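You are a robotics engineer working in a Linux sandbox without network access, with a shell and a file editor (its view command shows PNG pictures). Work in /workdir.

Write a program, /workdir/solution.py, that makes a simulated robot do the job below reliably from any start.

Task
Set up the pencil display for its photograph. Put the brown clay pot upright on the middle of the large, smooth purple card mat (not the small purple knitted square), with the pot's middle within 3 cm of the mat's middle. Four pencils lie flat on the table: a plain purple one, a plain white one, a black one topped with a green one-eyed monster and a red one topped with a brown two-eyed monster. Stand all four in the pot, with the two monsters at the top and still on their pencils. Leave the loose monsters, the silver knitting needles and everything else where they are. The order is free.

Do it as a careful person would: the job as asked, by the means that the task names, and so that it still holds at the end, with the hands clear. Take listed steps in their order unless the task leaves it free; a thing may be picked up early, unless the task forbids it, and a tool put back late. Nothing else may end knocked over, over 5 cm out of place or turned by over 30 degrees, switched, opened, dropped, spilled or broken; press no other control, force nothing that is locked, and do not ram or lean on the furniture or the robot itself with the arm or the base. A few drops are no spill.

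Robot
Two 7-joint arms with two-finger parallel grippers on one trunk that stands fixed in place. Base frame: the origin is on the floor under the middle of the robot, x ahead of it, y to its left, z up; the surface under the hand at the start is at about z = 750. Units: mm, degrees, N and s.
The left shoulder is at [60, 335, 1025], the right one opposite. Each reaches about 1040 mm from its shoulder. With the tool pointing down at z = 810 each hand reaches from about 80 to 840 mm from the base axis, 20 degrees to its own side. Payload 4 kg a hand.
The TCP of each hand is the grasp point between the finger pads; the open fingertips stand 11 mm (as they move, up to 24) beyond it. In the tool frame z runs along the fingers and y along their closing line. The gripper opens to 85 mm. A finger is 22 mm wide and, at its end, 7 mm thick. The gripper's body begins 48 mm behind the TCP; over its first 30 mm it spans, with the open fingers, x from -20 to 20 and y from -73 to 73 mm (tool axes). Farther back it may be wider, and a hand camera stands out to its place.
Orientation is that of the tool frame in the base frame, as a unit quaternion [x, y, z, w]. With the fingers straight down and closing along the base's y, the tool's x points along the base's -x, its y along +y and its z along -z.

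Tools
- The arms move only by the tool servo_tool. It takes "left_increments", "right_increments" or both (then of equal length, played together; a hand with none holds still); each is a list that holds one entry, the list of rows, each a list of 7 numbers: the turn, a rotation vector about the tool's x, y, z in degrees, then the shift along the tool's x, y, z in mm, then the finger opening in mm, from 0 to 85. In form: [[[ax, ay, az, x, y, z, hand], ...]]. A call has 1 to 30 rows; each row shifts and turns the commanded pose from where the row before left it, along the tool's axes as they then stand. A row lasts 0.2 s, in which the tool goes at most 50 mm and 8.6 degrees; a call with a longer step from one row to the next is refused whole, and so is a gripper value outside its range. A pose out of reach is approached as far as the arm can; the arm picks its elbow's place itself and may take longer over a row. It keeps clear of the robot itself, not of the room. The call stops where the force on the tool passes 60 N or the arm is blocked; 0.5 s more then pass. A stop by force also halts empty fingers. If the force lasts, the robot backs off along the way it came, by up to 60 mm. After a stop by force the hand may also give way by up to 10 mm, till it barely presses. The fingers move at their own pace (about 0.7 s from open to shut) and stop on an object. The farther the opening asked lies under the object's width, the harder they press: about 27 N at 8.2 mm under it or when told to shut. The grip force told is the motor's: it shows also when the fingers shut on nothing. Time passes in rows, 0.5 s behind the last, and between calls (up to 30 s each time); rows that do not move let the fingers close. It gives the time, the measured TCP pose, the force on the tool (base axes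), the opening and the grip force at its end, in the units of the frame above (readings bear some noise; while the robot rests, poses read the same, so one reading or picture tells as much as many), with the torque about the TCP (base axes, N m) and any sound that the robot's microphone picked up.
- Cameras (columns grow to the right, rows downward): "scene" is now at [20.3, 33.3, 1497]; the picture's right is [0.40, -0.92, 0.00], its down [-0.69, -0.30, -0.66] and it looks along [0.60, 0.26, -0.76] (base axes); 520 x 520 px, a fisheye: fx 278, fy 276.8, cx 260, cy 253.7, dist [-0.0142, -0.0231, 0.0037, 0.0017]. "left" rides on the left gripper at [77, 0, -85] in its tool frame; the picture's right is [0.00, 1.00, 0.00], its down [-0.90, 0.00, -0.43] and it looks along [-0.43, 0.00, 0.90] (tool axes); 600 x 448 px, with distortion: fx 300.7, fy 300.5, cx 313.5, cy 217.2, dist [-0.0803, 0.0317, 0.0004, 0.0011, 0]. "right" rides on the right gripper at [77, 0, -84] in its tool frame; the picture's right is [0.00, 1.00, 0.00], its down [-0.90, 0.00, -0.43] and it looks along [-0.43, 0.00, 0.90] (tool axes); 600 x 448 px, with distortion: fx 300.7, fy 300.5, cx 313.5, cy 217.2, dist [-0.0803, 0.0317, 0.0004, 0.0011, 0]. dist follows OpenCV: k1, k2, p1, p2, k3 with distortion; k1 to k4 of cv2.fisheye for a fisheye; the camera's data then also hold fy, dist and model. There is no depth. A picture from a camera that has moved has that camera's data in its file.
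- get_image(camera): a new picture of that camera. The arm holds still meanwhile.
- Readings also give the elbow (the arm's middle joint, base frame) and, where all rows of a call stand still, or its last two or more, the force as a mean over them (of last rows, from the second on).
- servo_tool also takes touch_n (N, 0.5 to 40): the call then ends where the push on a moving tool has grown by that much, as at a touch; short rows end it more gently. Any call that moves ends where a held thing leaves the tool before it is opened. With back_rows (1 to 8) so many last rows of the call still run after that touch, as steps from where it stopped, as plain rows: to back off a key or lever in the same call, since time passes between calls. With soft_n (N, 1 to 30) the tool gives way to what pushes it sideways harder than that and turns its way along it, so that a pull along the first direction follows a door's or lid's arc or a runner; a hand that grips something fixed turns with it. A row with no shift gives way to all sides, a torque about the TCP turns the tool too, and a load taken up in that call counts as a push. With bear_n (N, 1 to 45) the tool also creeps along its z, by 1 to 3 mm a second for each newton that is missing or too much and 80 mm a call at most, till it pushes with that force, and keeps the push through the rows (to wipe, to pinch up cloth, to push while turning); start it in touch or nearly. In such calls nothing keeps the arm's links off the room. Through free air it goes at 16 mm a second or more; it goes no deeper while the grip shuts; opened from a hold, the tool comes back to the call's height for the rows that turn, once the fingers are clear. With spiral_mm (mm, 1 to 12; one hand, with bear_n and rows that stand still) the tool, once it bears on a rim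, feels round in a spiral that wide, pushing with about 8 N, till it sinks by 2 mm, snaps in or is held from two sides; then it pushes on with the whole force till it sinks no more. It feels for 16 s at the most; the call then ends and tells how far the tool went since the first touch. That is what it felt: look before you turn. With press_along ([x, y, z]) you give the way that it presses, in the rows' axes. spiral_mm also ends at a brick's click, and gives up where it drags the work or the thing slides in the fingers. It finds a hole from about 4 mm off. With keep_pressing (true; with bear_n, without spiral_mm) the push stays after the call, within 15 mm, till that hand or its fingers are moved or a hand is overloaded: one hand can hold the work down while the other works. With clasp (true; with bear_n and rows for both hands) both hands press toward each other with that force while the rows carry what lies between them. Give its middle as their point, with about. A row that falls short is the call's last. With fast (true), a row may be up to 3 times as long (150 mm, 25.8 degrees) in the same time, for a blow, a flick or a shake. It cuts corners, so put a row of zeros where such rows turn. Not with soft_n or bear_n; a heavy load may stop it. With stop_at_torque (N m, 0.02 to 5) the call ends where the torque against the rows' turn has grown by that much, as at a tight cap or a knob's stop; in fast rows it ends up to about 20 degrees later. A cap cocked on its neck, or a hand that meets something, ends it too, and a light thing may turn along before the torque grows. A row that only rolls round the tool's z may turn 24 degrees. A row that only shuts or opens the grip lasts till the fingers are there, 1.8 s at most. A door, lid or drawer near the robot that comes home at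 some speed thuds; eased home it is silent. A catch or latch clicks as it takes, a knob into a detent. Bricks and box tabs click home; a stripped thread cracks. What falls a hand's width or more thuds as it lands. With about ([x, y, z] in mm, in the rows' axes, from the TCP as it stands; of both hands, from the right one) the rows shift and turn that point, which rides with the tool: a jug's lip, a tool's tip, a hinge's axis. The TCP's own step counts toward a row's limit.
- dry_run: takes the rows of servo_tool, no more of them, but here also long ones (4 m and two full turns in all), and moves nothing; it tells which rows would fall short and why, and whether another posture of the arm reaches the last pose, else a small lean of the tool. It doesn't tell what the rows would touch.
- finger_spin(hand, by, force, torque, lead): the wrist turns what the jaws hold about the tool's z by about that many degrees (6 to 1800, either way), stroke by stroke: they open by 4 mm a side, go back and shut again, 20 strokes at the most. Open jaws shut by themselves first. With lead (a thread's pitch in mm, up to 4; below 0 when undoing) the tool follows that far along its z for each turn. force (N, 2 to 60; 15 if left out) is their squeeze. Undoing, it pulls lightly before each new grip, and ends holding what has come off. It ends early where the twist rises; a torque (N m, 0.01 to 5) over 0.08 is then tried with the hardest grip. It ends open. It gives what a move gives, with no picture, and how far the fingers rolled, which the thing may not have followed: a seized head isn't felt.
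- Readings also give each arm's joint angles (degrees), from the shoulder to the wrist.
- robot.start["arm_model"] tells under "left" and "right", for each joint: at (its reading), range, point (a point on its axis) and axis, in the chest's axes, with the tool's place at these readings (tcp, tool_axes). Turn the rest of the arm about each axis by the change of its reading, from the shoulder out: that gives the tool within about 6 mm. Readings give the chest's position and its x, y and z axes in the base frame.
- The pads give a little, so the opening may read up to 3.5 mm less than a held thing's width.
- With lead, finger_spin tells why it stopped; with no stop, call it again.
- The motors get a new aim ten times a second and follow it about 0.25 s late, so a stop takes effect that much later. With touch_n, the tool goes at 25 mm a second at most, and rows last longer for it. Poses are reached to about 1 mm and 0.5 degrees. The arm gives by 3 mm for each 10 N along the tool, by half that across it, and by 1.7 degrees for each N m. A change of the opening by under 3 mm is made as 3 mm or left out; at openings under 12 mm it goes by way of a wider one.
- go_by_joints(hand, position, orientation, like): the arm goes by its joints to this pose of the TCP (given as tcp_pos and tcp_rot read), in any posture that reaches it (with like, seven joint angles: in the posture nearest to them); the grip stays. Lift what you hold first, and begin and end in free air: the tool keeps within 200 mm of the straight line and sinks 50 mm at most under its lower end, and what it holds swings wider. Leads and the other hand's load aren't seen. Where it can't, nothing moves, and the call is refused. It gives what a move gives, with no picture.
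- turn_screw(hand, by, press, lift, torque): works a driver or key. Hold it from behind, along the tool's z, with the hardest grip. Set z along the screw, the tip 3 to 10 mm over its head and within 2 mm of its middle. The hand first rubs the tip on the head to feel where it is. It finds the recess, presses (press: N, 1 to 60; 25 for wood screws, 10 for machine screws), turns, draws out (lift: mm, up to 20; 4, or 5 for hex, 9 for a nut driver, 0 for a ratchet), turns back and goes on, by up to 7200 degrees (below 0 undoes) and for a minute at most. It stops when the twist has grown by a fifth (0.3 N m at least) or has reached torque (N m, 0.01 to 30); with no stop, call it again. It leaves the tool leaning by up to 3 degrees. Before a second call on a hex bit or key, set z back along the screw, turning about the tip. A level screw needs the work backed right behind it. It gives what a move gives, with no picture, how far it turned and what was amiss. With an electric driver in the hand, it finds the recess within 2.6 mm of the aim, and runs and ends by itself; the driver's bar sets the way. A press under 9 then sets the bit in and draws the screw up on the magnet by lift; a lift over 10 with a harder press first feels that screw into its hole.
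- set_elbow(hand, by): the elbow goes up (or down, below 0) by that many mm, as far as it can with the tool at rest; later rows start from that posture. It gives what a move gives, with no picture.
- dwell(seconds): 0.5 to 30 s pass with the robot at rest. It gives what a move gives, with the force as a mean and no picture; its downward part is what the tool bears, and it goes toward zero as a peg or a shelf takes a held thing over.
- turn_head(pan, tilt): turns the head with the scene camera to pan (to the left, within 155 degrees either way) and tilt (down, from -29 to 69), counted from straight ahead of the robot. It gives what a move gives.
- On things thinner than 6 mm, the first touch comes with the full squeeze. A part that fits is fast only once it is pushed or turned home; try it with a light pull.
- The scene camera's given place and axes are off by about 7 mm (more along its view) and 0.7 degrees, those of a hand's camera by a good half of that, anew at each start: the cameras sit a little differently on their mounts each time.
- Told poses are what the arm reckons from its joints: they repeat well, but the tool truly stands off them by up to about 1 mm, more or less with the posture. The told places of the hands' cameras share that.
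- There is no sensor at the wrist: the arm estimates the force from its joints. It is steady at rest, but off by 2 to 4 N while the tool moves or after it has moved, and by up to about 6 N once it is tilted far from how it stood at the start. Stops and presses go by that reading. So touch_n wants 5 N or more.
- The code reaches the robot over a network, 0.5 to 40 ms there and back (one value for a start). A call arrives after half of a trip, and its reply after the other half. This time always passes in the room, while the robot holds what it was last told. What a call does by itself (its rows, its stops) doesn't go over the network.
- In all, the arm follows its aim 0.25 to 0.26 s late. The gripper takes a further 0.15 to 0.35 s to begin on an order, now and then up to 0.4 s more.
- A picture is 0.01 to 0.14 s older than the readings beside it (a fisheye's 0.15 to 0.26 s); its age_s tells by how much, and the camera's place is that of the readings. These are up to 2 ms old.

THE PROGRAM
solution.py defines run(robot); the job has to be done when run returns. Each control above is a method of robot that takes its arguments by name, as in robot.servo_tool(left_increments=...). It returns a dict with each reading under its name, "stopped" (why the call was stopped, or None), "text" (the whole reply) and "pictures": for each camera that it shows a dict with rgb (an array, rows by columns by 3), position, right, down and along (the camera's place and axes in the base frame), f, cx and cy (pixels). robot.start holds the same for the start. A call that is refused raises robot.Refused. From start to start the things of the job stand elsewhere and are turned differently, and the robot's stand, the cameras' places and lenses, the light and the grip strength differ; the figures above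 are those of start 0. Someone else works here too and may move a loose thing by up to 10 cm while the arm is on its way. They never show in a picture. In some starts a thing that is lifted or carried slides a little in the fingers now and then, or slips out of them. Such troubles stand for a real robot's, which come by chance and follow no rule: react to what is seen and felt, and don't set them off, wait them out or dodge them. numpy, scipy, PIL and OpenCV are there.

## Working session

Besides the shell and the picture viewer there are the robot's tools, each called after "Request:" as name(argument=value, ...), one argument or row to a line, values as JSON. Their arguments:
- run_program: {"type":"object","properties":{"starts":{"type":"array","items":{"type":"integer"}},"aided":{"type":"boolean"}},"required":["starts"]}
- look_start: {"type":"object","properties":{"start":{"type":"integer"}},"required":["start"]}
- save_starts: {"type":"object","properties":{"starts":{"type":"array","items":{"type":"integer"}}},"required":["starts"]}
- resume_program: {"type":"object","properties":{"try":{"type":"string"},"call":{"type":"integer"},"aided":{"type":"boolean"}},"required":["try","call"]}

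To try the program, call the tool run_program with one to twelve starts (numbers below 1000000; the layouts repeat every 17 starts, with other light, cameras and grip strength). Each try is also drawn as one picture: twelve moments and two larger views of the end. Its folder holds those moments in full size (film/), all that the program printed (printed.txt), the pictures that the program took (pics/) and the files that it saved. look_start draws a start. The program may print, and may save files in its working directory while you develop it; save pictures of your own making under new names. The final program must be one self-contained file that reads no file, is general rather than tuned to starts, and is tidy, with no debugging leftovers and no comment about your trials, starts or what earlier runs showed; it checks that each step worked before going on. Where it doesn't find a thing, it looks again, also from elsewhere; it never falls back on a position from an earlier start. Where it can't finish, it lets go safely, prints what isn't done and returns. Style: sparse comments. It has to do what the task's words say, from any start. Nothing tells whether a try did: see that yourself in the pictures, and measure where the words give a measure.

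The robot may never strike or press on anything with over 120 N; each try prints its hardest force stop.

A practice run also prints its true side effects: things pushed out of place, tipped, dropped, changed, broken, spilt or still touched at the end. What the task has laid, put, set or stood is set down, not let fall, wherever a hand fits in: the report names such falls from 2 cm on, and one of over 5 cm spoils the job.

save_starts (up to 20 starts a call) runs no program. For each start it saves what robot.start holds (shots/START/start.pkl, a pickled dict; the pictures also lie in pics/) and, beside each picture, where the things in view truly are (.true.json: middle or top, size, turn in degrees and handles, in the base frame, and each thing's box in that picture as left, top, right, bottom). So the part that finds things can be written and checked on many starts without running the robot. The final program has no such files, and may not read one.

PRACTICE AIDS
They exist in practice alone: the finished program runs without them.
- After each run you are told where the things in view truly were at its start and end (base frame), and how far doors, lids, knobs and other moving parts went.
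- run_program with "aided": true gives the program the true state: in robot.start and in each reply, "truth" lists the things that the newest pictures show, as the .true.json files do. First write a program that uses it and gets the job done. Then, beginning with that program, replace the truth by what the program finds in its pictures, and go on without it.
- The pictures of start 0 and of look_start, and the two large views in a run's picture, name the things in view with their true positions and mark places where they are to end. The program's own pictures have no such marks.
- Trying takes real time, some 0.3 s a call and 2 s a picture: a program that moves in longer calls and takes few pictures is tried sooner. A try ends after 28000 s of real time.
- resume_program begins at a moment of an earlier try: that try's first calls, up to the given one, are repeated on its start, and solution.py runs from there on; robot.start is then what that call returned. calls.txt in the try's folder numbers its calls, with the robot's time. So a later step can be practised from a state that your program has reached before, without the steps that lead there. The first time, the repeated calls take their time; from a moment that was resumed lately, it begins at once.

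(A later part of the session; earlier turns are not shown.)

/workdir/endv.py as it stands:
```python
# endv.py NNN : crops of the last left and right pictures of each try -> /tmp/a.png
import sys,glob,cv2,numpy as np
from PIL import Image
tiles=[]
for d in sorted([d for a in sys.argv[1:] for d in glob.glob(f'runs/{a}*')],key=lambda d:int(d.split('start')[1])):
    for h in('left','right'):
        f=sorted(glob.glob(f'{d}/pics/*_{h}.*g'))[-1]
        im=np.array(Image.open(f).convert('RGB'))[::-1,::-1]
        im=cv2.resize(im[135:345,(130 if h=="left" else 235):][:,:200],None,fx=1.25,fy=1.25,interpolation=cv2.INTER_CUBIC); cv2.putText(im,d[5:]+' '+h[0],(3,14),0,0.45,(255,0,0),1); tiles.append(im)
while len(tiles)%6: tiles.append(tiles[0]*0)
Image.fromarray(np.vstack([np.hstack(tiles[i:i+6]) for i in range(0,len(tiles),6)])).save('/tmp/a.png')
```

Request:
run_program(
  starts=[51,52,53,54,55,56,58,61,62,65],
  aided=true,
)

```text
start 51: the program ran to its end; ended at 311 s after 180 calls; force stops 0; side effects: none; picture: runs/020_start51/film.png
truly, at the start (base frame, mm): clay pot middle [573.0, -104.0, 783.0], turned -60.0 degrees; display mat middle [836.0, 0.0, 751.0], turned -90.0 degrees; blunt pencil middle [520.0, 115.0, 754.0], turned -90.0 degrees; clay pot top [573.0, -104.0, 755.0], turned -60.0 degrees; blunt pencil middle [440.0, -140.0, 754.0], turned -90.0 degrees; pencil middle [413.0, 36.0, 761.0], turned -14.0 degrees; pencil middle [309.0, -25.0, 759.0], turned -92.0 degrees; eyeless monster topper middle [535.0, -309.0, 766.0], turned -98.0 degrees; three-eyed monster topper middle [538.0, -211.0, 771.0], turned -76.0 degrees; eyeless monster topper middle [629.0, -306.0, 766.0], turned -80.0 degrees; shaggy monster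 topper middle [638.0, -235.0, 773.0], turned -110.0 degrees; knitting mill crank middle [590.0, 431.0, 918.0], turned to 0.0 degrees (shut 0.0, open 360.0); stuffing wad middle [717.0, -324.0, 759.0]; knitted square middle [526.0, -434.0, 753.0], its own corners [[487.0, -381.0, 754.0], [494.0, -482.0, 753.0], [563.0, -487.0, 753.0], [556.0, -387.0, 753.0]], 100% lying open; knitted square middle [620.0, -440.0, 753.0], its own corners [[590.0, -381.0, 753.0], [580.0, -481.0, 753.0], [647.0, -499.0, 755.0], [658.0, -399.0, 753.0]], 100% lying open; row counter button middle [560.0, 235.0, 774.0], slid to -0.0 (shut 0.0, open 4.0)
truly, at the end (base frame, mm): clay pot middle [840.0, 2.0, 784.0], turned -60.0 degrees; display mat middle [836.0, 0.0, 751.0], turned -90.0 degrees; blunt pencil middle [850.0, 24.0, 823.0], turned 124.0 degrees; clay pot top [840.0, 2.0, 756.0], turned -60.0 degrees; pencil middle [853.0, -11.0, 812.0], turned 5.0 degrees; pencil middle [829.0, 24.0, 822.0], turned 144.0 degrees; knitting mill crank middle [590.0, 431.0, 918.0], turned to 0.0 degrees (shut 0.0, open 360.0); needle ring middle [590.0, 545.0, 901.0], turned to 0.0 degrees (shut 0.0, open 360.0); yarn oddment middle [520.0, 300.0, 766.0], turned -90.0 degrees; eyeless monster topper middle [535.0, -309.0, 766.0], turned -98.0 degrees; yarn oddment middle [580.0, 312.0, 766.0], turned -40.0 degrees; knitted square middle [526.0, -434.0, 753.0], its own corners [[487.0, -381.0, 754.0], [494.0, -482.0, 753.0], [563.0, -487.0, 753.0], [556.0, -387.0, 753.0]], 100% lying open; three-eyed monster topper middle [538.0, -211.0, 771.0], turned -76.0 degrees; row counter middle [570.0, 235.0, 761.0], turned -90.0 degrees; eyeless monster topper middle [629.0, -306.0, 766.0], turned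 -80.0 degrees; knitted eye middle [510.0, -535.0, 764.0], turned -90.0 degrees
truly, parts that move: knitting mill crank turns from 0 (shut) to 360 (open) degrees: 0 at the start, 0 to 0 on the way, 0 at the end; row counter button slides from 0 (shut) to 4 (open) mm: -0 at the start, -0 to -0 on the way, -0 at the end; needle ring turns from 0 (shut) to 360 (open) degrees: 0 at the start, 0 to 0 on the way, 0 at the end; counter reset button slides from 0 (shut) to 4 (open) mm: -0 at the start, -0 to -0 on the way, -0 at the end
The display is set up.

start 52: the program ran to its end; ended at 335 s after 195 calls; force stops 0; side effects: none; picture: runs/020_start52/film.png
truly, at the start (base frame, mm): clay pot middle [627.0, 57.0, 783.0], turned -46.0 degrees; display mat middle [836.0, 50.0, 751.0], turned -90.0 degrees; blunt pencil middle [520.0, 165.0, 754.0], turned -90.0 degrees; clay pot top [627.0, 57.0, 755.0], turned -46.0 degrees; blunt pencil middle [440.0, -90.0, 754.0], turned -90.0 degrees; pencil middle [413.0, 86.0, 761.0], turned -14.0 degrees; pencil middle [309.0, 25.0, 759.0], turned -92.0 degrees; knitting mill crank middle [590.0, 481.0, 918.0], turned to 0.0 degrees (shut 0.0, open 360.0); row counter button middle [560.0, 285.0, 774.0], slid to -0.0 (shut 0.0, open 4.0); yarn oddment middle [520.0, 350.0, 766.0], turned -90.0 degrees; row counter middle [570.0, 285.0, 761.0], turned -90.0 degrees; yarn oddment middle [580.0, 362.0, 766.0], turned -40.0 degrees; yarn oddment middle [640.0, 350.0, 766.0], turned 10.0 degrees; three-eyed monster topper middle [538.0, -161.0, 771.0], turned -76.0 degrees; eyeless monster topper middle [535.0, -259.0, 766.0], turned -98.0 degrees; counter reset button middle [513.0, 574.0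, 913.0], slid to -0.0 (shut 0.0, open 4.0)
truly, at the end (base frame, mm): clay pot middle [838.0, 53.0, 784.0], turned -47.0 degrees; display mat middle [836.0, 50.0, 751.0], turned -90.0 degrees; blunt pencil middle [859.0, 63.0, 819.0], turned -134.0 degrees; clay pot top [838.0, 53.0, 756.0], turned -47.0 degrees; blunt pencil middle [858.0, 70.0, 827.0], turned -132.0 degrees; pencil middle [848.0, 37.0, 813.0], turned 13.0 degrees; pencil middle [834.0, 77.0, 822.0], turned 111.0 degrees; knitting mill crank middle [590.0, 481.0, 918.0], turned to 0.0 degrees (shut 0.0, open 360.0); counter reset button middle [513.0, 574.0, 913.0], slid to -0.0 (shut 0.0, open 4.0); yarn oddment middle [520.0, 350.0, 766.0], turned -90.0 degrees; eyeless monster topper middle [535.0, -259.0, 766.0], turned -98.0 degrees; knitted square middle [526.0, -384.0, 753.0], its own corners [[487.0, -331.0, 754.0], [494.0, -431.0, 753.0], [563.0, -437.0, 753.0], [556.0, -337.0, 753.0]], 100% lying open; needle ring middle [590.0, 595.0, 901.0], turned to 0.0 degrees (shut 0.0, open 360.0); yarn oddment middle [580.0, 362.0, 766.0], turned -40.0 degrees; row counter middle [570.0, 285.0, 761.0], turned -90.0 degrees; knitted eye middle [510.0, -485.0, 764.0], turned -90.0 degrees
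truly, parts that move: knitting mill crank turns from 0 (shut) to 360 (open) degrees: 0 at the start, 0 to 0 on the way, 0 at the end; row counter button slides from 0 (shut) to 4 (open) mm: -0 at the start, -0 to -0 on the way, -0 at the end; counter reset button slides from 0 (shut) to 4 (open) mm: -0 at the start, -0 to -0 on the way, -0 at the end; needle ring turns from 0 (shut) to 360 (open) degrees: 0 at the start, 0 to 0 on the way, 0 at the end
The display is set up.

start 53: the program ran to its end; ended at 314 s after 182 calls; force stops 0; side effects: none; picture: runs/020_start53/film.png
truly, at the start (base frame, mm): clay pot middle [543.0, -56.0, 783.0], turned 98.0 degrees; display mat middle [836.0, 50.0, 751.0], turned -90.0 degrees; blunt pencil middle [520.0, 165.0, 754.0], turned -90.0 degrees; clay pot top [543.0, -56.0, 755.0], turned 98.0 degrees; blunt pencil middle [440.0, -90.0, 754.0], turned -90.0 degrees; pencil middle [413.0, 86.0, 761.0], turned -14.0 degrees; pencil middle [309.0, 25.0, 759.0], turned -92.0 degrees; eyeless monster topper middle [535.0, -259.0, 766.0], turned -98.0 degrees; eyeless monster topper middle [629.0, -256.0, 766.0], turned -80.0 degrees; shaggy monster topper middle [638.0, -185.0, 773.0], turned -110.0 degrees; three-eyed monster topper middle [538.0, -161.0, 771.0], turned -76.0 degrees; knitted square middle [526.0, -384.0, 753.0], its own corners [[487.0, -331.0, 754.0], [494.0, -432.0, 753.0], [563.0, -437.0, 753.0], [556.0, -337.0, 753.0]], 100% lying open; knitted square middle [620.0, -390.0, 753.0], its own corners [[591.0, -331.0, 753.0], [580.0, -431.0, 753.0], [647.0, -449.0, 755.0], [658.0, -349.0, 753.0]], 100% lying open; stuffing wad middle [717.0, -274.0, 759.0]; stuffing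 wad middle [720.0, -334.0, 762.0]; glue stick cap middle [800.0, -335.0, 830.0], turned -75.0 degrees
truly, at the end (base frame, mm): clay pot middle [841.0, 47.0, 784.0], turned 97.0 degrees; display mat middle [836.0, 50.0, 751.0], turned -90.0 degrees; blunt pencil middle [851.0, 69.0, 820.0], turned -180.0 degrees; clay pot top [841.0, 47.0, 756.0], turned 97.0 degrees; blunt pencil middle [860.0, 66.0, 825.0], turned -73.0 degrees; pencil middle [852.0, 31.0, 814.0], turned -17.0 degrees; pencil middle [838.0, 67.0, 825.0], turned 138.0 degrees; knitting mill crank middle [590.0, 481.0, 918.0], turned to 0.0 degrees (shut 0.0, open 360.0); yarn oddment middle [520.0, 350.0, 766.0], turned -90.0 degrees; eyeless monster topper middle [535.0, -259.0, 766.0], turned -98.0 degrees; knitted square middle [526.0, -384.0, 753.0], its own corners [[487.0, -331.0, 754.0], [494.0, -432.0, 753.0], [563.0, -437.0, 753.0], [556.0, -337.0, 753.0]], 100% lying open; needle ring middle [590.0, 595.0, 901.0], turned to 0.0 degrees (shut 0.0, open 360.0); yarn oddment middle [580.0, 362.0, 766.0], turned -40.0 degrees; row counter middle [570.0, 285.0, 761.0], turned -90.0 degrees; knitted eye middle [510.0, -485.0, 764.0], turned -90.0 degrees; knitted eye middle [550.0, -485.0, 764.0], turned 60.0 degrees
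truly, parts that move: knitting mill crank turns from 0 (shut) to 360 (open) degrees: 0 at the start, 0 to 0 on the way, 0 at the end; row counter button slides from 0 (shut) to 4 (open) mm: -0 at the start, -0 to -0 on the way, -0 at the end; needle ring turns from 0 (shut) to 360 (open) degrees: 0 at the start, 0 to 0 on the way, 0 at the end
The display is set up.

start 54: the program ran to its end; ended at 322 s after 180 calls; force stops 0; side effects: none; picture: runs/020_start54/film.png
truly, at the start (base frame, mm): clay pot middle [692.0, -107.0, 783.0], turned 175.0 degrees; display mat middle [886.0, -50.0, 751.0], turned -90.0 degrees; blunt pencil middle [570.0, 65.0, 754.0], turned -90.0 degrees; clay pot top [692.0, -107.0, 755.0], turned 175.0 degrees; blunt pencil middle [490.0, -190.0, 754.0], turned -90.0 degrees; pencil middle [463.0, -14.0, 761.0], turned -14.0 degrees; pencil middle [359.0, -75.0, 759.0], turned -92.0 degrees; three-eyed monster topper middle [588.0, -261.0, 771.0], turned -76.0 degrees; eyeless monster topper middle [585.0, -359.0, 766.0], turned -98.0 degrees; row counter button middle [610.0, 185.0, 774.0], slid to -0.0 (shut 0.0, open 4.0); row counter middle [620.0, 185.0, 761.0], turned -90.0 degrees; shaggy monster topper middle [688.0, -285.0, 773.0], turned -110.0 degrees; eyeless monster topper middle [679.0, -356.0, 766.0], turned -80.0 degrees; yarn oddment middle [570.0, 250.0, 766.0], turned -90.0 degrees; yarn strand middle [684.0, 95.0, 751.0]; yarn oddment middle [630.0, 262.0, 766.0], turned -40.0 degrees
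truly, at the end (base frame, mm): clay pot middle [886.0, -48.0, 784.0], turned 176.0 degrees; display mat middle [886.0, -50.0, 751.0], turned -90.0 degrees; blunt pencil middle [894.0, -27.0, 821.0], turned 177.0 degrees; clay pot top [886.0, -48.0, 756.0], turned 176.0 degrees; blunt pencil middle [911.0, -47.0, 824.0], turned 177.0 degrees; pencil middle [885.0, -66.0, 812.0], turned 25.0 degrees; pencil middle [880.0, -27.0, 825.0], turned 138.0 degrees; knitting mill crank middle [640.0, 381.0, 918.0], turned to 0.0 degrees (shut 0.0, open 360.0); needle ring middle [640.0, 495.0, 901.0], turned to 0.0 degrees (shut 0.0, open 360.0); eyeless monster topper middle [585.0, -359.0, 766.0], turned -98.0 degrees; yarn oddment middle [570.0, 250.0, 766.0], turned -90.0 degrees; three-eyed monster topper middle [588.0, -261.0, 771.0], turned -76.0 degrees; yarn oddment middle [630.0, 262.0, 766.0], turned -40.0 degrees; knitted square middle [576.0, -484.0, 753.0], its own corners [[537.0, -431.0, 754.0], [544.0, -532.0, 753.0], [613.0, -537.0, 753.0], [606.0, -437.0, 753.0]], 100% lying open; eyeless monster topper middle [679.0, -356.0, 766.0], turned -80.0 degrees; row counter middle [620.0, 185.0, 761.0], turned -90.0 degrees
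truly, parts that move: row counter button slides from 0 (shut) to 4 (open) mm: -0 at the start, -0 to -0 on the way, -0 at the end; knitting mill crank turns from 0 (shut) to 360 (open) degrees: 0 at the start, 0 to 0 on the way, 0 at the end; needle ring turns from 0 (shut) to 360 (open) degrees: 0 at the start, 0 to 0 on the way, 0 at the end
The display is set up.

start 55: the program ran to its end; ended at 326 s after 185 calls; force stops 0; side effects: none; picture: runs/020_start55/film.png
truly, at the start (base frame, mm): clay pot middle [702.0, -98.0, 783.0], turned -158.0 degrees; display mat middle [886.0, 0.0, 751.0], turned -90.0 degrees; blunt pencil middle [570.0, 115.0, 754.0], turned -90.0 degrees; clay pot top [702.0, -98.0, 755.0], turned -158.0 degrees; blunt pencil middle [490.0, -140.0, 754.0], turned -90.0 degrees; pencil middle [463.0, 36.0, 761.0], turned -14.0 degrees; pencil middle [359.0, -25.0, 759.0], turned -92.0 degrees; row counter button middle [610.0, 235.0, 774.0], slid to -0.0 (shut 0.0, open 4.0); yarn oddment middle [570.0, 300.0, 766.0], turned -90.0 degrees; row counter middle [620.0, 235.0, 761.0], turned -90.0 degrees; knitting mill crank middle [640.0, 431.0, 918.0], turned to 0.0 degrees (shut 0.0, open 360.0); yarn oddment middle [630.0, 312.0, 766.0], turned -40.0 degrees; yarn oddment middle [690.0, 300.0, 766.0], turned 10.0 degrees; eyeless monster topper middle [585.0, -309.0, 766.0], turned -98.0 degrees; three-eyed monster topper middle [588.0, -211.0, 771.0], turned -76.0 degrees; yarn strand middle [684.0, 145.0, 751.0]
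truly, at the end (base frame, mm): clay pot middle [882.0, -1.0, 784.0], turned -158.0 degrees; display mat middle [886.0, 0.0, 751.0], turned -90.0 degrees; blunt pencil middle [896.0, 18.0, 820.0], turned 169.0 degrees; clay pot top [882.0, -1.0, 756.0], turned -158.0 degrees; pencil middle [887.0, -18.0, 812.0], turned 42.0 degrees; pencil middle [875.0, 23.0, 822.0], turned 139.0 degrees; needle ring middle [640.0, 545.0, 901.0], turned to 0.0 degrees (shut 0.0, open 360.0); yarn oddment middle [570.0, 300.0, 766.0], turned -90.0 degrees; eyeless monster topper middle [585.0, -309.0, 766.0], turned -98.0 degrees; knitted square middle [576.0, -434.0, 753.0], its own corners [[537.0, -381.0, 754.0], [544.0, -482.0, 753.0], [613.0, -487.0, 753.0], [606.0, -387.0, 753.0]], 100% lying open; three-eyed monster topper middle [588.0, -211.0, 771.0], turned -76.0 degrees; yarn oddment middle [630.0, 312.0, 766.0], turned -40.0 degrees; row counter middle [620.0, 235.0, 761.0], turned -90.0 degrees; knitted eye middle [560.0, -535.0, 764.0], turned -90.0 degrees; eyeless monster topper middle [679.0, -306.0, 766.0], turned -80.0 degrees; knitted eye middle [600.0, -535.0, 764.0], turned 60.0 degrees
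truly, parts that move: row counter button slides from 0 (shut) to 4 (open) mm: -0 at the start, -0 to -0 on the way, -0 at the end; knitting mill crank turns from 0 (shut) to 360 (open) degrees: 0 at the start, 0 to 0 on the way, 0 at the end; needle ring turns from 0 (shut) to 360 (open) degrees: 0 at the start, 0 to 0 on the way, 0 at the end
The display is set up.

start 56: the program ran to its end; ended at 324 s after 188 calls; force stops 0; side effects: none; picture: runs/020_start56/film.png
truly, at the start (base frame, mm): clay pot middle [547.0, -150.0, 783.0], turned -78.0 degrees; display mat middle [836.0, -50.0, 751.0], turned -90.0 degrees; blunt pencil middle [520.0, 65.0, 754.0], turned -90.0 degrees; clay pot top [547.0, -150.0, 755.0], turned -78.0 degrees; blunt pencil middle [440.0, -190.0, 754.0], turned -90.0 degrees; pencil middle [413.0, -14.0, 761.0], turned -14.0 degrees; pencil middle [309.0, -75.0, 759.0], turned -92.0 degrees; three-eyed monster topper middle [538.0, -261.0, 771.0], turned -76.0 degrees; row counter button middle [560.0, 185.0, 774.0], slid to -0.0 (shut 0.0, open 4.0); eyeless monster topper middle [535.0, -359.0, 766.0], turned -98.0 degrees; row counter middle [570.0, 185.0, 761.0], turned -90.0 degrees; shaggy monster topper middle [638.0, -285.0, 773.0], turned -110.0 degrees; yarn strand middle [634.0, 95.0, 751.0]; eyeless monster topper middle [629.0, -355.0, 766.0], turned -80.0 degrees; yarn oddment middle [520.0, 250.0, 766.0], turned -90.0 degrees; yarn oddment middle [580.0, 262.0, 766.0], turned -40.0 degrees
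truly, at the end (base frame, mm): clay pot middle [836.0, -49.0, 784.0], turned -77.0 degrees; display mat middle [836.0, -50.0, 751.0], turned -90.0 degrees; blunt pencil middle [847.0, -28.0, 823.0], turned 179.0 degrees; clay pot top [836.0, -49.0, 756.0], turned -77.0 degrees; blunt pencil middle [855.0, -32.0, 824.0], turned -117.0 degrees; pencil middle [846.0, -65.0, 812.0], turned -21.0 degrees; pencil middle [836.0, -31.0, 825.0], turned 129.0 degrees; knitting mill crank middle [590.0, 381.0, 918.0], turned to 0.0 degrees (shut 0.0, open 360.0); needle ring middle [590.0, 495.0, 901.0], turned to 0.0 degrees (shut 0.0, open 360.0); eyeless monster topper middle [535.0, -359.0, 766.0], turned -98.0 degrees; yarn oddment middle [520.0, 250.0, 766.0], turned -90.0 degrees; three-eyed monster topper middle [538.0, -261.0, 771.0], turned -76.0 degrees; yarn oddment middle [580.0, 262.0, 766.0], turned -40.0 degrees; knitted square middle [526.0, -484.0, 753.0], its own corners [[487.0, -431.0, 754.0], [494.0, -531.0, 753.0], [563.0, -537.0, 753.0], [556.0, -437.0, 753.0]], 100% lying open; eyeless monster topper middle [629.0, -355.0, 766.0], turned -80.0 degrees; shaggy monster topper middle [638.0, -285.0, 773.0], turned -110.0 degrees
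truly, parts that move: row counter button slides from 0 (shut) to 4 (open) mm: -0 at the start, -0 to -0 on the way, -0 at the end; knitting mill crank turns from 0 (shut) to 360 (open) degrees: 0 at the start, 0 to 0 on the way, 0 at the end; needle ring turns from 0 (shut) to 360 (open) degrees: 0 at the start, 0 to 0 on the way, 0 at the end
The display is set up.

start 58: the program ran to its end; ended at 319 s after 187 calls; force stops 0; side effects: none; picture: runs/020_start58/film.png
truly, at the start (base frame, mm): clay pot middle [587.0, -112.0, 783.0], turned -22.0 degrees; display mat middle [836.0, 0.0, 751.0], turned -90.0 degrees; blunt pencil middle [520.0, 115.0, 754.0], turned -90.0 degrees; clay pot top [587.0, -112.0, 755.0], turned -22.0 degrees; blunt pencil middle [440.0, -140.0, 754.0], turned -90.0 degrees; pencil middle [413.0, 36.0, 761.0], turned -14.0 degrees; pencil middle [309.0, -25.0, 759.0], turned -92.0 degrees; three-eyed monster topper middle [538.0, -211.0, 771.0], turned -76.0 degrees; eyeless monster topper middle [535.0, -309.0, 766.0], turned -98.0 degrees; shaggy monster topper middle [638.0, -235.0, 773.0], turned -110.0 degrees; eyeless monster topper middle [629.0, -306.0, 766.0], turned -80.0 degrees; one-eyed monster topper middle [403.0, -26.0, 765.0], turned -14.0 degrees; row counter button middle [560.0, 235.0, 774.0], slid to -0.0 (shut 0.0, open 4.0); knitted square middle [526.0, -434.0, 753.0], its own corners [[487.0, -381.0, 754.0], [494.0, -482.0, 753.0], [563.0, -487.0, 753.0], [556.0, -387.0, 753.0]], 100% lying open; row counter middle [570.0, 235.0, 761.0], turned -90.0 degrees; yarn oddment middle [520.0, 300.0, 766.0], turned -90.0 degrees
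truly, at the end (base frame, mm): clay pot middle [841.0, 1.0, 784.0], turned -22.0 degrees; display mat middle [836.0, 0.0, 751.0], turned -90.0 degrees; blunt pencil middle [854.0, 21.0, 823.0], turned 176.0 degrees; clay pot top [841.0, 1.0, 756.0], turned -22.0 degrees; blunt pencil middle [861.0, 16.0, 824.0], turned -121.0 degrees; pencil middle [856.0, -11.0, 813.0], turned 3.0 degrees; pencil middle [843.0, 21.0, 826.0], turned 119.0 degrees; knitting mill crank middle [590.0, 431.0, 918.0], turned to 0.0 degrees (shut 0.0, open 360.0); needle ring middle [590.0, 545.0, 901.0], turned to 0.0 degrees (shut 0.0, open 360.0); yarn oddment middle [520.0, 300.0, 766.0], turned -90.0 degrees; eyeless monster topper middle [535.0, -309.0, 766.0], turned -98.0 degrees; yarn oddment middle [580.0, 312.0, 766.0], turned -40.0 degrees; knitted square middle [526.0, -434.0, 753.0], its own corners [[487.0, -381.0, 754.0], [494.0, -482.0, 753.0], [563.0, -487.0, 753.0], [556.0, -387.0, 753.0]], 100% lying open; three-eyed monster topper middle [538.0, -211.0, 771.0], turned -76.0 degrees; row counter middle [570.0, 235.0, 761.0], turned -90.0 degrees; eyeless monster topper middle [629.0, -306.0, 766.0], turned -80.0 degrees
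truly, parts that move: row counter button slides from 0 (shut) to 4 (open) mm: -0 at the start, -0 to -0 on the way, -0 at the end; knitting mill crank turns from 0 (shut) to 360 (open) degrees: 0 at the start, 0 to 0 on the way, 0 at the end; needle ring turns from 0 (shut) to 360 (open) degrees: 0 at the start, 0 to 0 on the way, 0 at the end
The display is set up.

start 61: the program ran to its end; ended at 331 s after 193 calls; force stops 0; side effects: none; picture: runs/020_start61/film.png
truly, at the start (base frame, mm): clay pot middle [625.0, -92.0, 783.0], turned 49.0 degrees; display mat middle [836.0, 0.0, 751.0], turned -90.0 degrees; blunt pencil middle [520.0, 115.0, 754.0], turned -90.0 degrees; clay pot top [625.0, -92.0, 755.0], turned 49.0 degrees; blunt pencil middle [440.0, -140.0, 754.0], turned -90.0 degrees; pencil middle [413.0, 36.0, 761.0], turned -14.0 degrees; pencil middle [309.0, -25.0, 759.0], turned -92.0 degrees; three-eyed monster topper middle [538.0, -211.0, 771.0], turned -76.0 degrees; shaggy monster topper middle [638.0, -235.0, 773.0], turned -110.0 degrees; eyeless monster topper middle [535.0, -309.0, 766.0], turned -98.0 degrees; eyeless monster topper middle [629.0, -306.0, 766.0], turned -80.0 degrees; row counter button middle [560.0, 235.0, 774.0], slid to -0.0 (shut 0.0, open 4.0); stuffing wad middle [717.0, -324.0, 759.0]; row counter middle [570.0, 235.0, 761.0], turned -90.0 degrees; stuffing wad middle [720.0, -384.0, 762.0]; yarn oddment middle [520.0, 300.0, 766.0], turned -90.0 degrees
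truly, at the end (base frame, mm): clay pot middle [836.0, 2.0, 784.0], turned 43.0 degrees; display mat middle [836.0, 0.0, 751.0], turned -90.0 degrees; blunt pencil middle [848.0, 22.0, 821.0], turned 162.0 degrees; clay pot top [836.0, 2.0, 756.0], turned 43.0 degrees; pencil middle [847.0, -13.0, 814.0], turned -20.0 degrees; pencil middle [830.0, 26.0, 823.0], turned 134.0 degrees; knitting mill crank middle [590.0, 431.0, 918.0], turned to 0.0 degrees (shut 0.0, open 360.0); needle ring middle [590.0, 545.0, 901.0], turned to 0.0 degrees (shut 0.0, open 360.0); yarn oddment middle [520.0, 300.0, 766.0], turned -90.0 degrees; eyeless monster topper middle [535.0, -309.0, 766.0], turned -98.0 degrees; yarn oddment middle [580.0, 312.0, 766.0], turned -40.0 degrees; knitted square middle [526.0, -434.0, 753.0], its own corners [[487.0, -381.0, 754.0], [494.0, -482.0, 753.0], [563.0, -487.0, 753.0], [556.0, -387.0, 753.0]], 100% lying open; three-eyed monster topper middle [538.0, -211.0, 771.0], turned -76.0 degrees; row counter middle [570.0, 235.0, 761.0], turned -90.0 degrees; eyeless monster topper middle [629.0, -306.0, 766.0], turned -80.0 degrees; yarn oddment middle [640.0, 300.0, 766.0], turned 10.0 degrees
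truly, parts that move: row counter button slides from 0 (shut) to 4 (open) mm: -0 at the start, -0 to -0 on the way, -0 at the end; knitting mill crank turns from 0 (shut) to 360 (open) degrees: 0 at the start, 0 to 0 on the way, 0 at the end; needle ring turns from 0 (shut) to 360 (open) degrees: 0 at the start, 0 to 0 on the way, 0 at the end
The display is set up.

start 62: the program ran to its end; ended at 338 s after 187 calls; force stops 0; side effects: none; picture: runs/020_start62/film.png
truly, at the start (base frame, mm): clay pot middle [653.0, -11.0, 783.0], turned 73.0 degrees; display mat middle [836.0, 50.0, 751.0], turned -90.0 degrees; blunt pencil middle [520.0, 165.0, 754.0], turned -90.0 degrees; clay pot top [653.0, -11.0, 755.0], turned 73.0 degrees; blunt pencil middle [440.0, -90.0, 754.0], turned -90.0 degrees; pencil middle [413.0, 86.0, 761.0], turned -14.0 degrees; pencil middle [309.0, 25.0, 759.0], turned -92.0 degrees; three-eyed monster topper middle [538.0, -161.0, 771.0], turned -76.0 degrees; shaggy monster topper middle [638.0, -185.0, 773.0], turned -110.0 degrees; eyeless monster topper middle [535.0, -259.0, 766.0], turned -98.0 degrees; eyeless monster topper middle [629.0, -256.0, 766.0], turned -80.0 degrees; row counter button middle [560.0, 285.0, 774.0], slid to -0.0 (shut 0.0, open 4.0); one-eyed monster topper middle [403.0, 24.0, 765.0], turned -14.0 degrees; row counter middle [570.0, 285.0, 761.0], turned -90.0 degrees; knitting mill crank middle [590.0, 481.0, 918.0], turned to 0.0 degrees (shut 0.0, open 360.0); yarn oddment middle [520.0, 350.0, 766.0], turned -90.0 degrees
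truly, at the end (base frame, mm): clay pot middle [839.0, 51.0, 784.0], turned 74.0 degrees; display mat middle [836.0, 50.0, 751.0], turned -90.0 degrees; blunt pencil middle [850.0, 73.0, 822.0], turned 117.0 degrees; clay pot top [839.0, 51.0, 756.0], turned 74.0 degrees; blunt pencil middle [859.0, 69.0, 826.0], turned -75.0 degrees; pencil middle [853.0, 39.0, 813.0], turned -13.0 degrees; pencil middle [832.0, 75.0, 822.0], turned 139.0 degrees; knitting mill crank middle [590.0, 481.0, 918.0], turned to 0.0 degrees (shut 0.0, open 360.0); yarn oddment middle [520.0, 350.0, 766.0], turned -90.0 degrees; eyeless monster topper middle [535.0, -259.0, 766.0], turned -98.0 degrees; knitted square middle [526.0, -384.0, 753.0], its own corners [[487.0, -331.0, 754.0], [494.0, -432.0, 753.0], [563.0, -437.0, 753.0], [556.0, -337.0, 753.0]], 100% lying open; needle ring middle [590.0, 595.0, 901.0], turned to 0.0 degrees (shut 0.0, open 360.0); yarn oddment middle [580.0, 362.0, 766.0], turned -40.0 degrees; row counter middle [570.0, 285.0, 761.0], turned -90.0 degrees; knitted eye middle [510.0, -485.0, 764.0], turned -90.0 degrees; knitted eye middle [550.0, -485.0, 764.0], turned 60.0 degrees
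truly, parts that move: row counter button slides from 0 (shut) to 4 (open) mm: -0 at the start, -0 to -0 on the way, -0 at the end; knitting mill crank turns from 0 (shut) to 360 (open) degrees: 0 at the start, 0 to 0 on the way, 0 at the end; needle ring turns from 0 (shut) to 360 (open) degrees: 0 at the start, 0 to 0 on the way, 0 at the end
The display is set up.

start 65: the program ran to its end; ended at 323 s after 187 calls; force stops 0; side effects: none; picture: runs/020_start65/film.png
truly, at the start (base frame, mm): clay pot middle [650.0, -24.0, 783.0], turned -73.0 degrees; display mat middle [836.0, 0.0, 751.0], turned -90.0 degrees; blunt pencil middle [520.0, 115.0, 754.0], turned -90.0 degrees; clay pot top [650.0, -24.0, 755.0], turned -73.0 degrees; blunt pencil middle [440.0, -140.0, 754.0], turned -90.0 degrees; pencil middle [413.0, 36.0, 761.0], turned -14.0 degrees; pencil middle [309.0, -25.0, 759.0], turned -92.0 degrees; three-eyed monster topper middle [538.0, -211.0, 771.0], turned -76.0 degrees; row counter button middle [560.0, 235.0, 774.0], slid to -0.0 (shut 0.0, open 4.0); eyeless monster topper middle [535.0, -309.0, 766.0], turned -98.0 degrees; shaggy monster topper middle [638.0, -235.0, 773.0], turned -110.0 degrees; row counter middle [570.0, 235.0, 761.0], turned -90.0 degrees; yarn oddment middle [520.0, 300.0, 766.0], turned -90.0 degrees; eyeless monster topper middle [629.0, -306.0, 766.0], turned -80.0 degrees; yarn strand middle [634.0, 145.0, 751.0]; one-eyed monster topper middle [403.0, -26.0, 765.0], turned -14.0 degrees
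truly, at the end (base frame, mm): clay pot middle [834.0, 1.0, 784.0], turned -75.0 degrees; display mat middle [836.0, 0.0, 751.0], turned -90.0 degrees; blunt pencil middle [844.0, 23.0, 823.0], turned 125.0 degrees; clay pot top [834.0, 1.0, 756.0], turned -75.0 degrees; blunt pencil middle [852.0, 20.0, 824.0], turned -111.0 degrees; pencil middle [847.0, -11.0, 813.0], turned -13.0 degrees; pencil middle [829.0, 21.0, 824.0], turned 136.0 degrees; knitting mill crank middle [590.0, 431.0, 918.0], turned to 0.0 degrees (shut 0.0, open 360.0); needle ring middle [590.0, 545.0, 901.0], turned to 0.0 degrees (shut 0.0, open 360.0); yarn oddment middle [520.0, 300.0, 766.0], turned -90.0 degrees; eyeless monster topper middle [535.0, -309.0, 766.0], turned -98.0 degrees; yarn oddment middle [580.0, 312.0, 766.0], turned -40.0 degrees; knitted square middle [526.0, -434.0, 753.0], its own corners [[487.0, -381.0, 754.0], [494.0, -482.0, 753.0], [563.0, -487.0, 753.0], [556.0, -387.0, 753.0]], 100% lying open; three-eyed monster topper middle [538.0, -211.0, 771.0], turned -76.0 degrees; row counter middle [570.0, 235.0, 761.0], turned -90.0 degrees; eyeless monster topper middle [629.0, -306.0, 766.0], turned -80.0 degrees
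truly, parts that move: row counter button slides from 0 (shut) to 4 (open) mm: -0 at the start, -0 to -0 on the way, -0 at the end; knitting mill crank turns from 0 (shut) to 360 (open) degrees: 0 at the start, 0 to 0 on the way, 0 at the end; needle ring turns from 0 (shut) to 360 (open) degrees: 0 at the start, 0 to 0 on the way, 0 at the end; counter reset button slides from 0 (shut) to 4 (open) mm: -0 at the start, -0 to -0 on the way, -0 at the end
The display is set up.
```

```bash
cd /workdir && cp -r src bak/v6; python sm.py 020; python ins.py "black" 020 | cut -c1-170;  python ins.py "red" 020 | cut -c1-170; python endv.py 020
```

```text
020_start51    t311  we:45/33/z824 pe:66/27/z823 bk:-45/34/z812 rd:117/35/z822 | 
020_start52    t335  we:40/28/z827 pe:25/34/z819 bk:-58/34/z813 rd:99/34/z822 | 86:MOVE purple [520 165 754]>[444 121 754]
020_start53    t314  we:45/31/z825 pe:66/32/z820 bk:-55/32/z814 rd:99/30/z825 | 
020_start54    t322  we:2/33/z824 pe:69/31/z821 bk:-93/35/z812 rd:106/29/z825 | 
020_start55    t326  we:11/31/z826 pe:54/32/z820 bk:-74/35/z812 rd:106/33/z822 | 60:slip white [-119.4    0.    18.9] [1. 0. 0.] True | 66:slip white [-100.4    0.    18.1] [1. 0. 0.] True
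020_start56    t324  we:42/33/z824 pe:62/27/z823 bk:-58/34/z812 rd:90/31/z825 | 139:slip black [-87.4   0.   10.8] [1. 0. 0.] True
020_start58    t319  we:37/34/z824 pe:57/27/z823 bk:-39/33/z813 rd:84/32/z826 | 82:MOVE purple [520 115 754]>[475  78 754] | 84:MOVE purple [475  78 754]>[452  58 754]
020_start61    t331  we:39/31/z825 pe:59/31/z821 bk:-54/32/z814 rd:104/34/z823 | 64:slip white [-116.4    0.    22. ] [1. 0. 0.] True | 196:slip red [-118.1    0.    23.6] [ 1.   0.  -0.1] True
020_start62    t338  we:42/31/z826 pe:63/29/z822 bk:-41/33/z813 rd:106/35/z822 | 
020_start65    t322  we:47/34/z824 pe:66/28/z823 bk:-43/34/z813 rd:104/31/z824 | 14:MOVE pot [650 -24 783]>[609  28 783]
020:51 [ 0 5 30 27 4] [1.1 1.2 0. ]  [-1.7 0.4 -0.6] tilt1  | pre w14/35/0 p34/33/1  | post w51/34/0 p70/28/0 b-45/34/0 
020:52 [-10 5 10 27 4] [1.3 0.9 0. ]  [-0.1 0.4 -3.4] tilt-0  | pre w11/33/0 p-20/35/0  | post w43/29/1 p30/34/0 b-57/34/1 
020:53 [-20 5 60 27 4] [1.5 0.9 0. ]  [-0.5 -0.2 -1.5] tilt1  | pre w-9/34/0 p39/34/0  | post w41/35/1 p60/32/0 b-60/34/1 
020:54 [ 0 5 10 23 1] [2. 1. 0.]  [ 0.3 -0.9 -3. ] tilt-0  | pre w-2/34/0 p39/34/0  | post w-4/33/0 p66/31/0 b-67/30/0 
020:55 [ 0 5 10 23 1] [1.9 0.9 0. ]  [1. 1.9 1. ] tilt1  | pre w-4/35/0 p34/34/0  | post w0/33/0 p70/29/0 b-70/31/0 
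020:56 [-10 5 50 27 4] [1. 1.4 0. ]  [ 0.2 -0.5 -0.1] tilt0  | pre w9/35/0 p28/34/0  | post w43/34/0 p62/29/0 b-57/35/1 
020:58 [ 0 5 20 27 4] [1.3 1.3 0. ]  [-0.5 -0.1 -1.7] tilt0  | pre w14/35/0 p32/34/0  | post w43/34/0 p64/29/0 b-36/33/0 
020:61 [-10 5 60 27 4] [1.4 1.4 0. ]  [-0.4 0.4 0.7] tilt2  | pre w9/35/0 p28/34/0  | post w38/36/1 p54/39/8 b-51/33/0 
020:62 [ 0 5 40 27 4] [1.7 1.4 0. ]  [-0.2 -0.5 0.8] tilt1  | pre w14/35/0 p34/33/1  | post w53/34/0 p73/29/1 b-45/34/1 
020:65 [ 0 5 30 27 4] [1.4 1.1 0. ]  [-0.4 0.1 0. ] tilt2  | pre w11/35/0 p34/33/1  | post w51/34/0 p70/28/0 b-47/34/0 
020:51 [10 5 40 23 1] [0.1 0.2 0. ]  [-1.4 0.3 -1.2] tilt-0  | pre w51/34/0 p70/28/0 b-45/34/0 | post w45/33/0 p65/27/0 b-45/34/0 r116/35/1
020:52 [ 0 5 20 27 1] [0. 1.1 0. ]  [-0.8 -0. 0.1] tilt1  | pre w43/29/1 p30/34/0 b-57/34/1 | post w40/28/0 p25/34/0 b-57/34/1 r99/34/0
020:53 [ 0 5 20 27 1] [0. 1.2 0. ]  [-2.2 0.1 -1.3] tilt0  | pre w41/35/1 p60/32/0 b-60/34/1 | post w45/31/0 p65/32/0 b-55/32/0 r98/30/1
020:54 [ 0 8 20 27 1] [0.2 1.2 0. ]  [-1.1 -0.8 0.4] tilt-0  | pre w-4/33/0 p66/31/0 b-67/30/0 | post w2/33/0 p69/31/0 b-93/35/0 r105/29/0
020:55 [10 5 30 27 1] [0.1 1.2 0. ]  [-0.9 1.4 1.6] tilt-0  | pre w0/33/0 p70/29/0 b-70/31/0 | post w10/31/1 p53/32/0 b-73/35/0 r106/33/0
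020:56 [ 0 5 20 23 1] [0.3 0.6 0. ]  [-0.7 0.2 0.6] tilt-0  | pre w43/34/0 p62/29/0 b-57/35/1 | post w41/33/0 p62/27/0 b-57/34/0 r90/31/1
020:58 [ 0 5 20 23 1] [0. 0.4 0. ]  [10.9 0.2 -5.2] tilt-0  | pre w43/34/0 p64/29/0 b-36/33/0 | post w36/34/1 p56/27/0 b-38/33/0 r84/32/3
020:61 [ 0 5 30 27 1] [0. 1.2 0. ]  [ 0.1 0.8 -0.4] tilt1  | pre w38/36/1 p54/39/8 b-51/33/0 | post w38/31/0 p59/31/0 b-53/32/0 r104/34/1
020:62 [10 5 30 27 1] [0. 0.8 0. ]  [ 0.1 0. -0.7] tilt-0  | pre w53/34/0 p73/29/1 b-45/34/1 | post w41/31/1 p63/29/0 b-40/33/0 r106/35/1
020:65 [10 5 40 23 1] [0. 0.2 0. ]  [-1.6 -0.2 -1.4] tilt0  | pre w51/34/0 p70/28/0 b-47/34/0 | post w46/34/1 p65/28/0 b-42/34/1 r104/31/0
```

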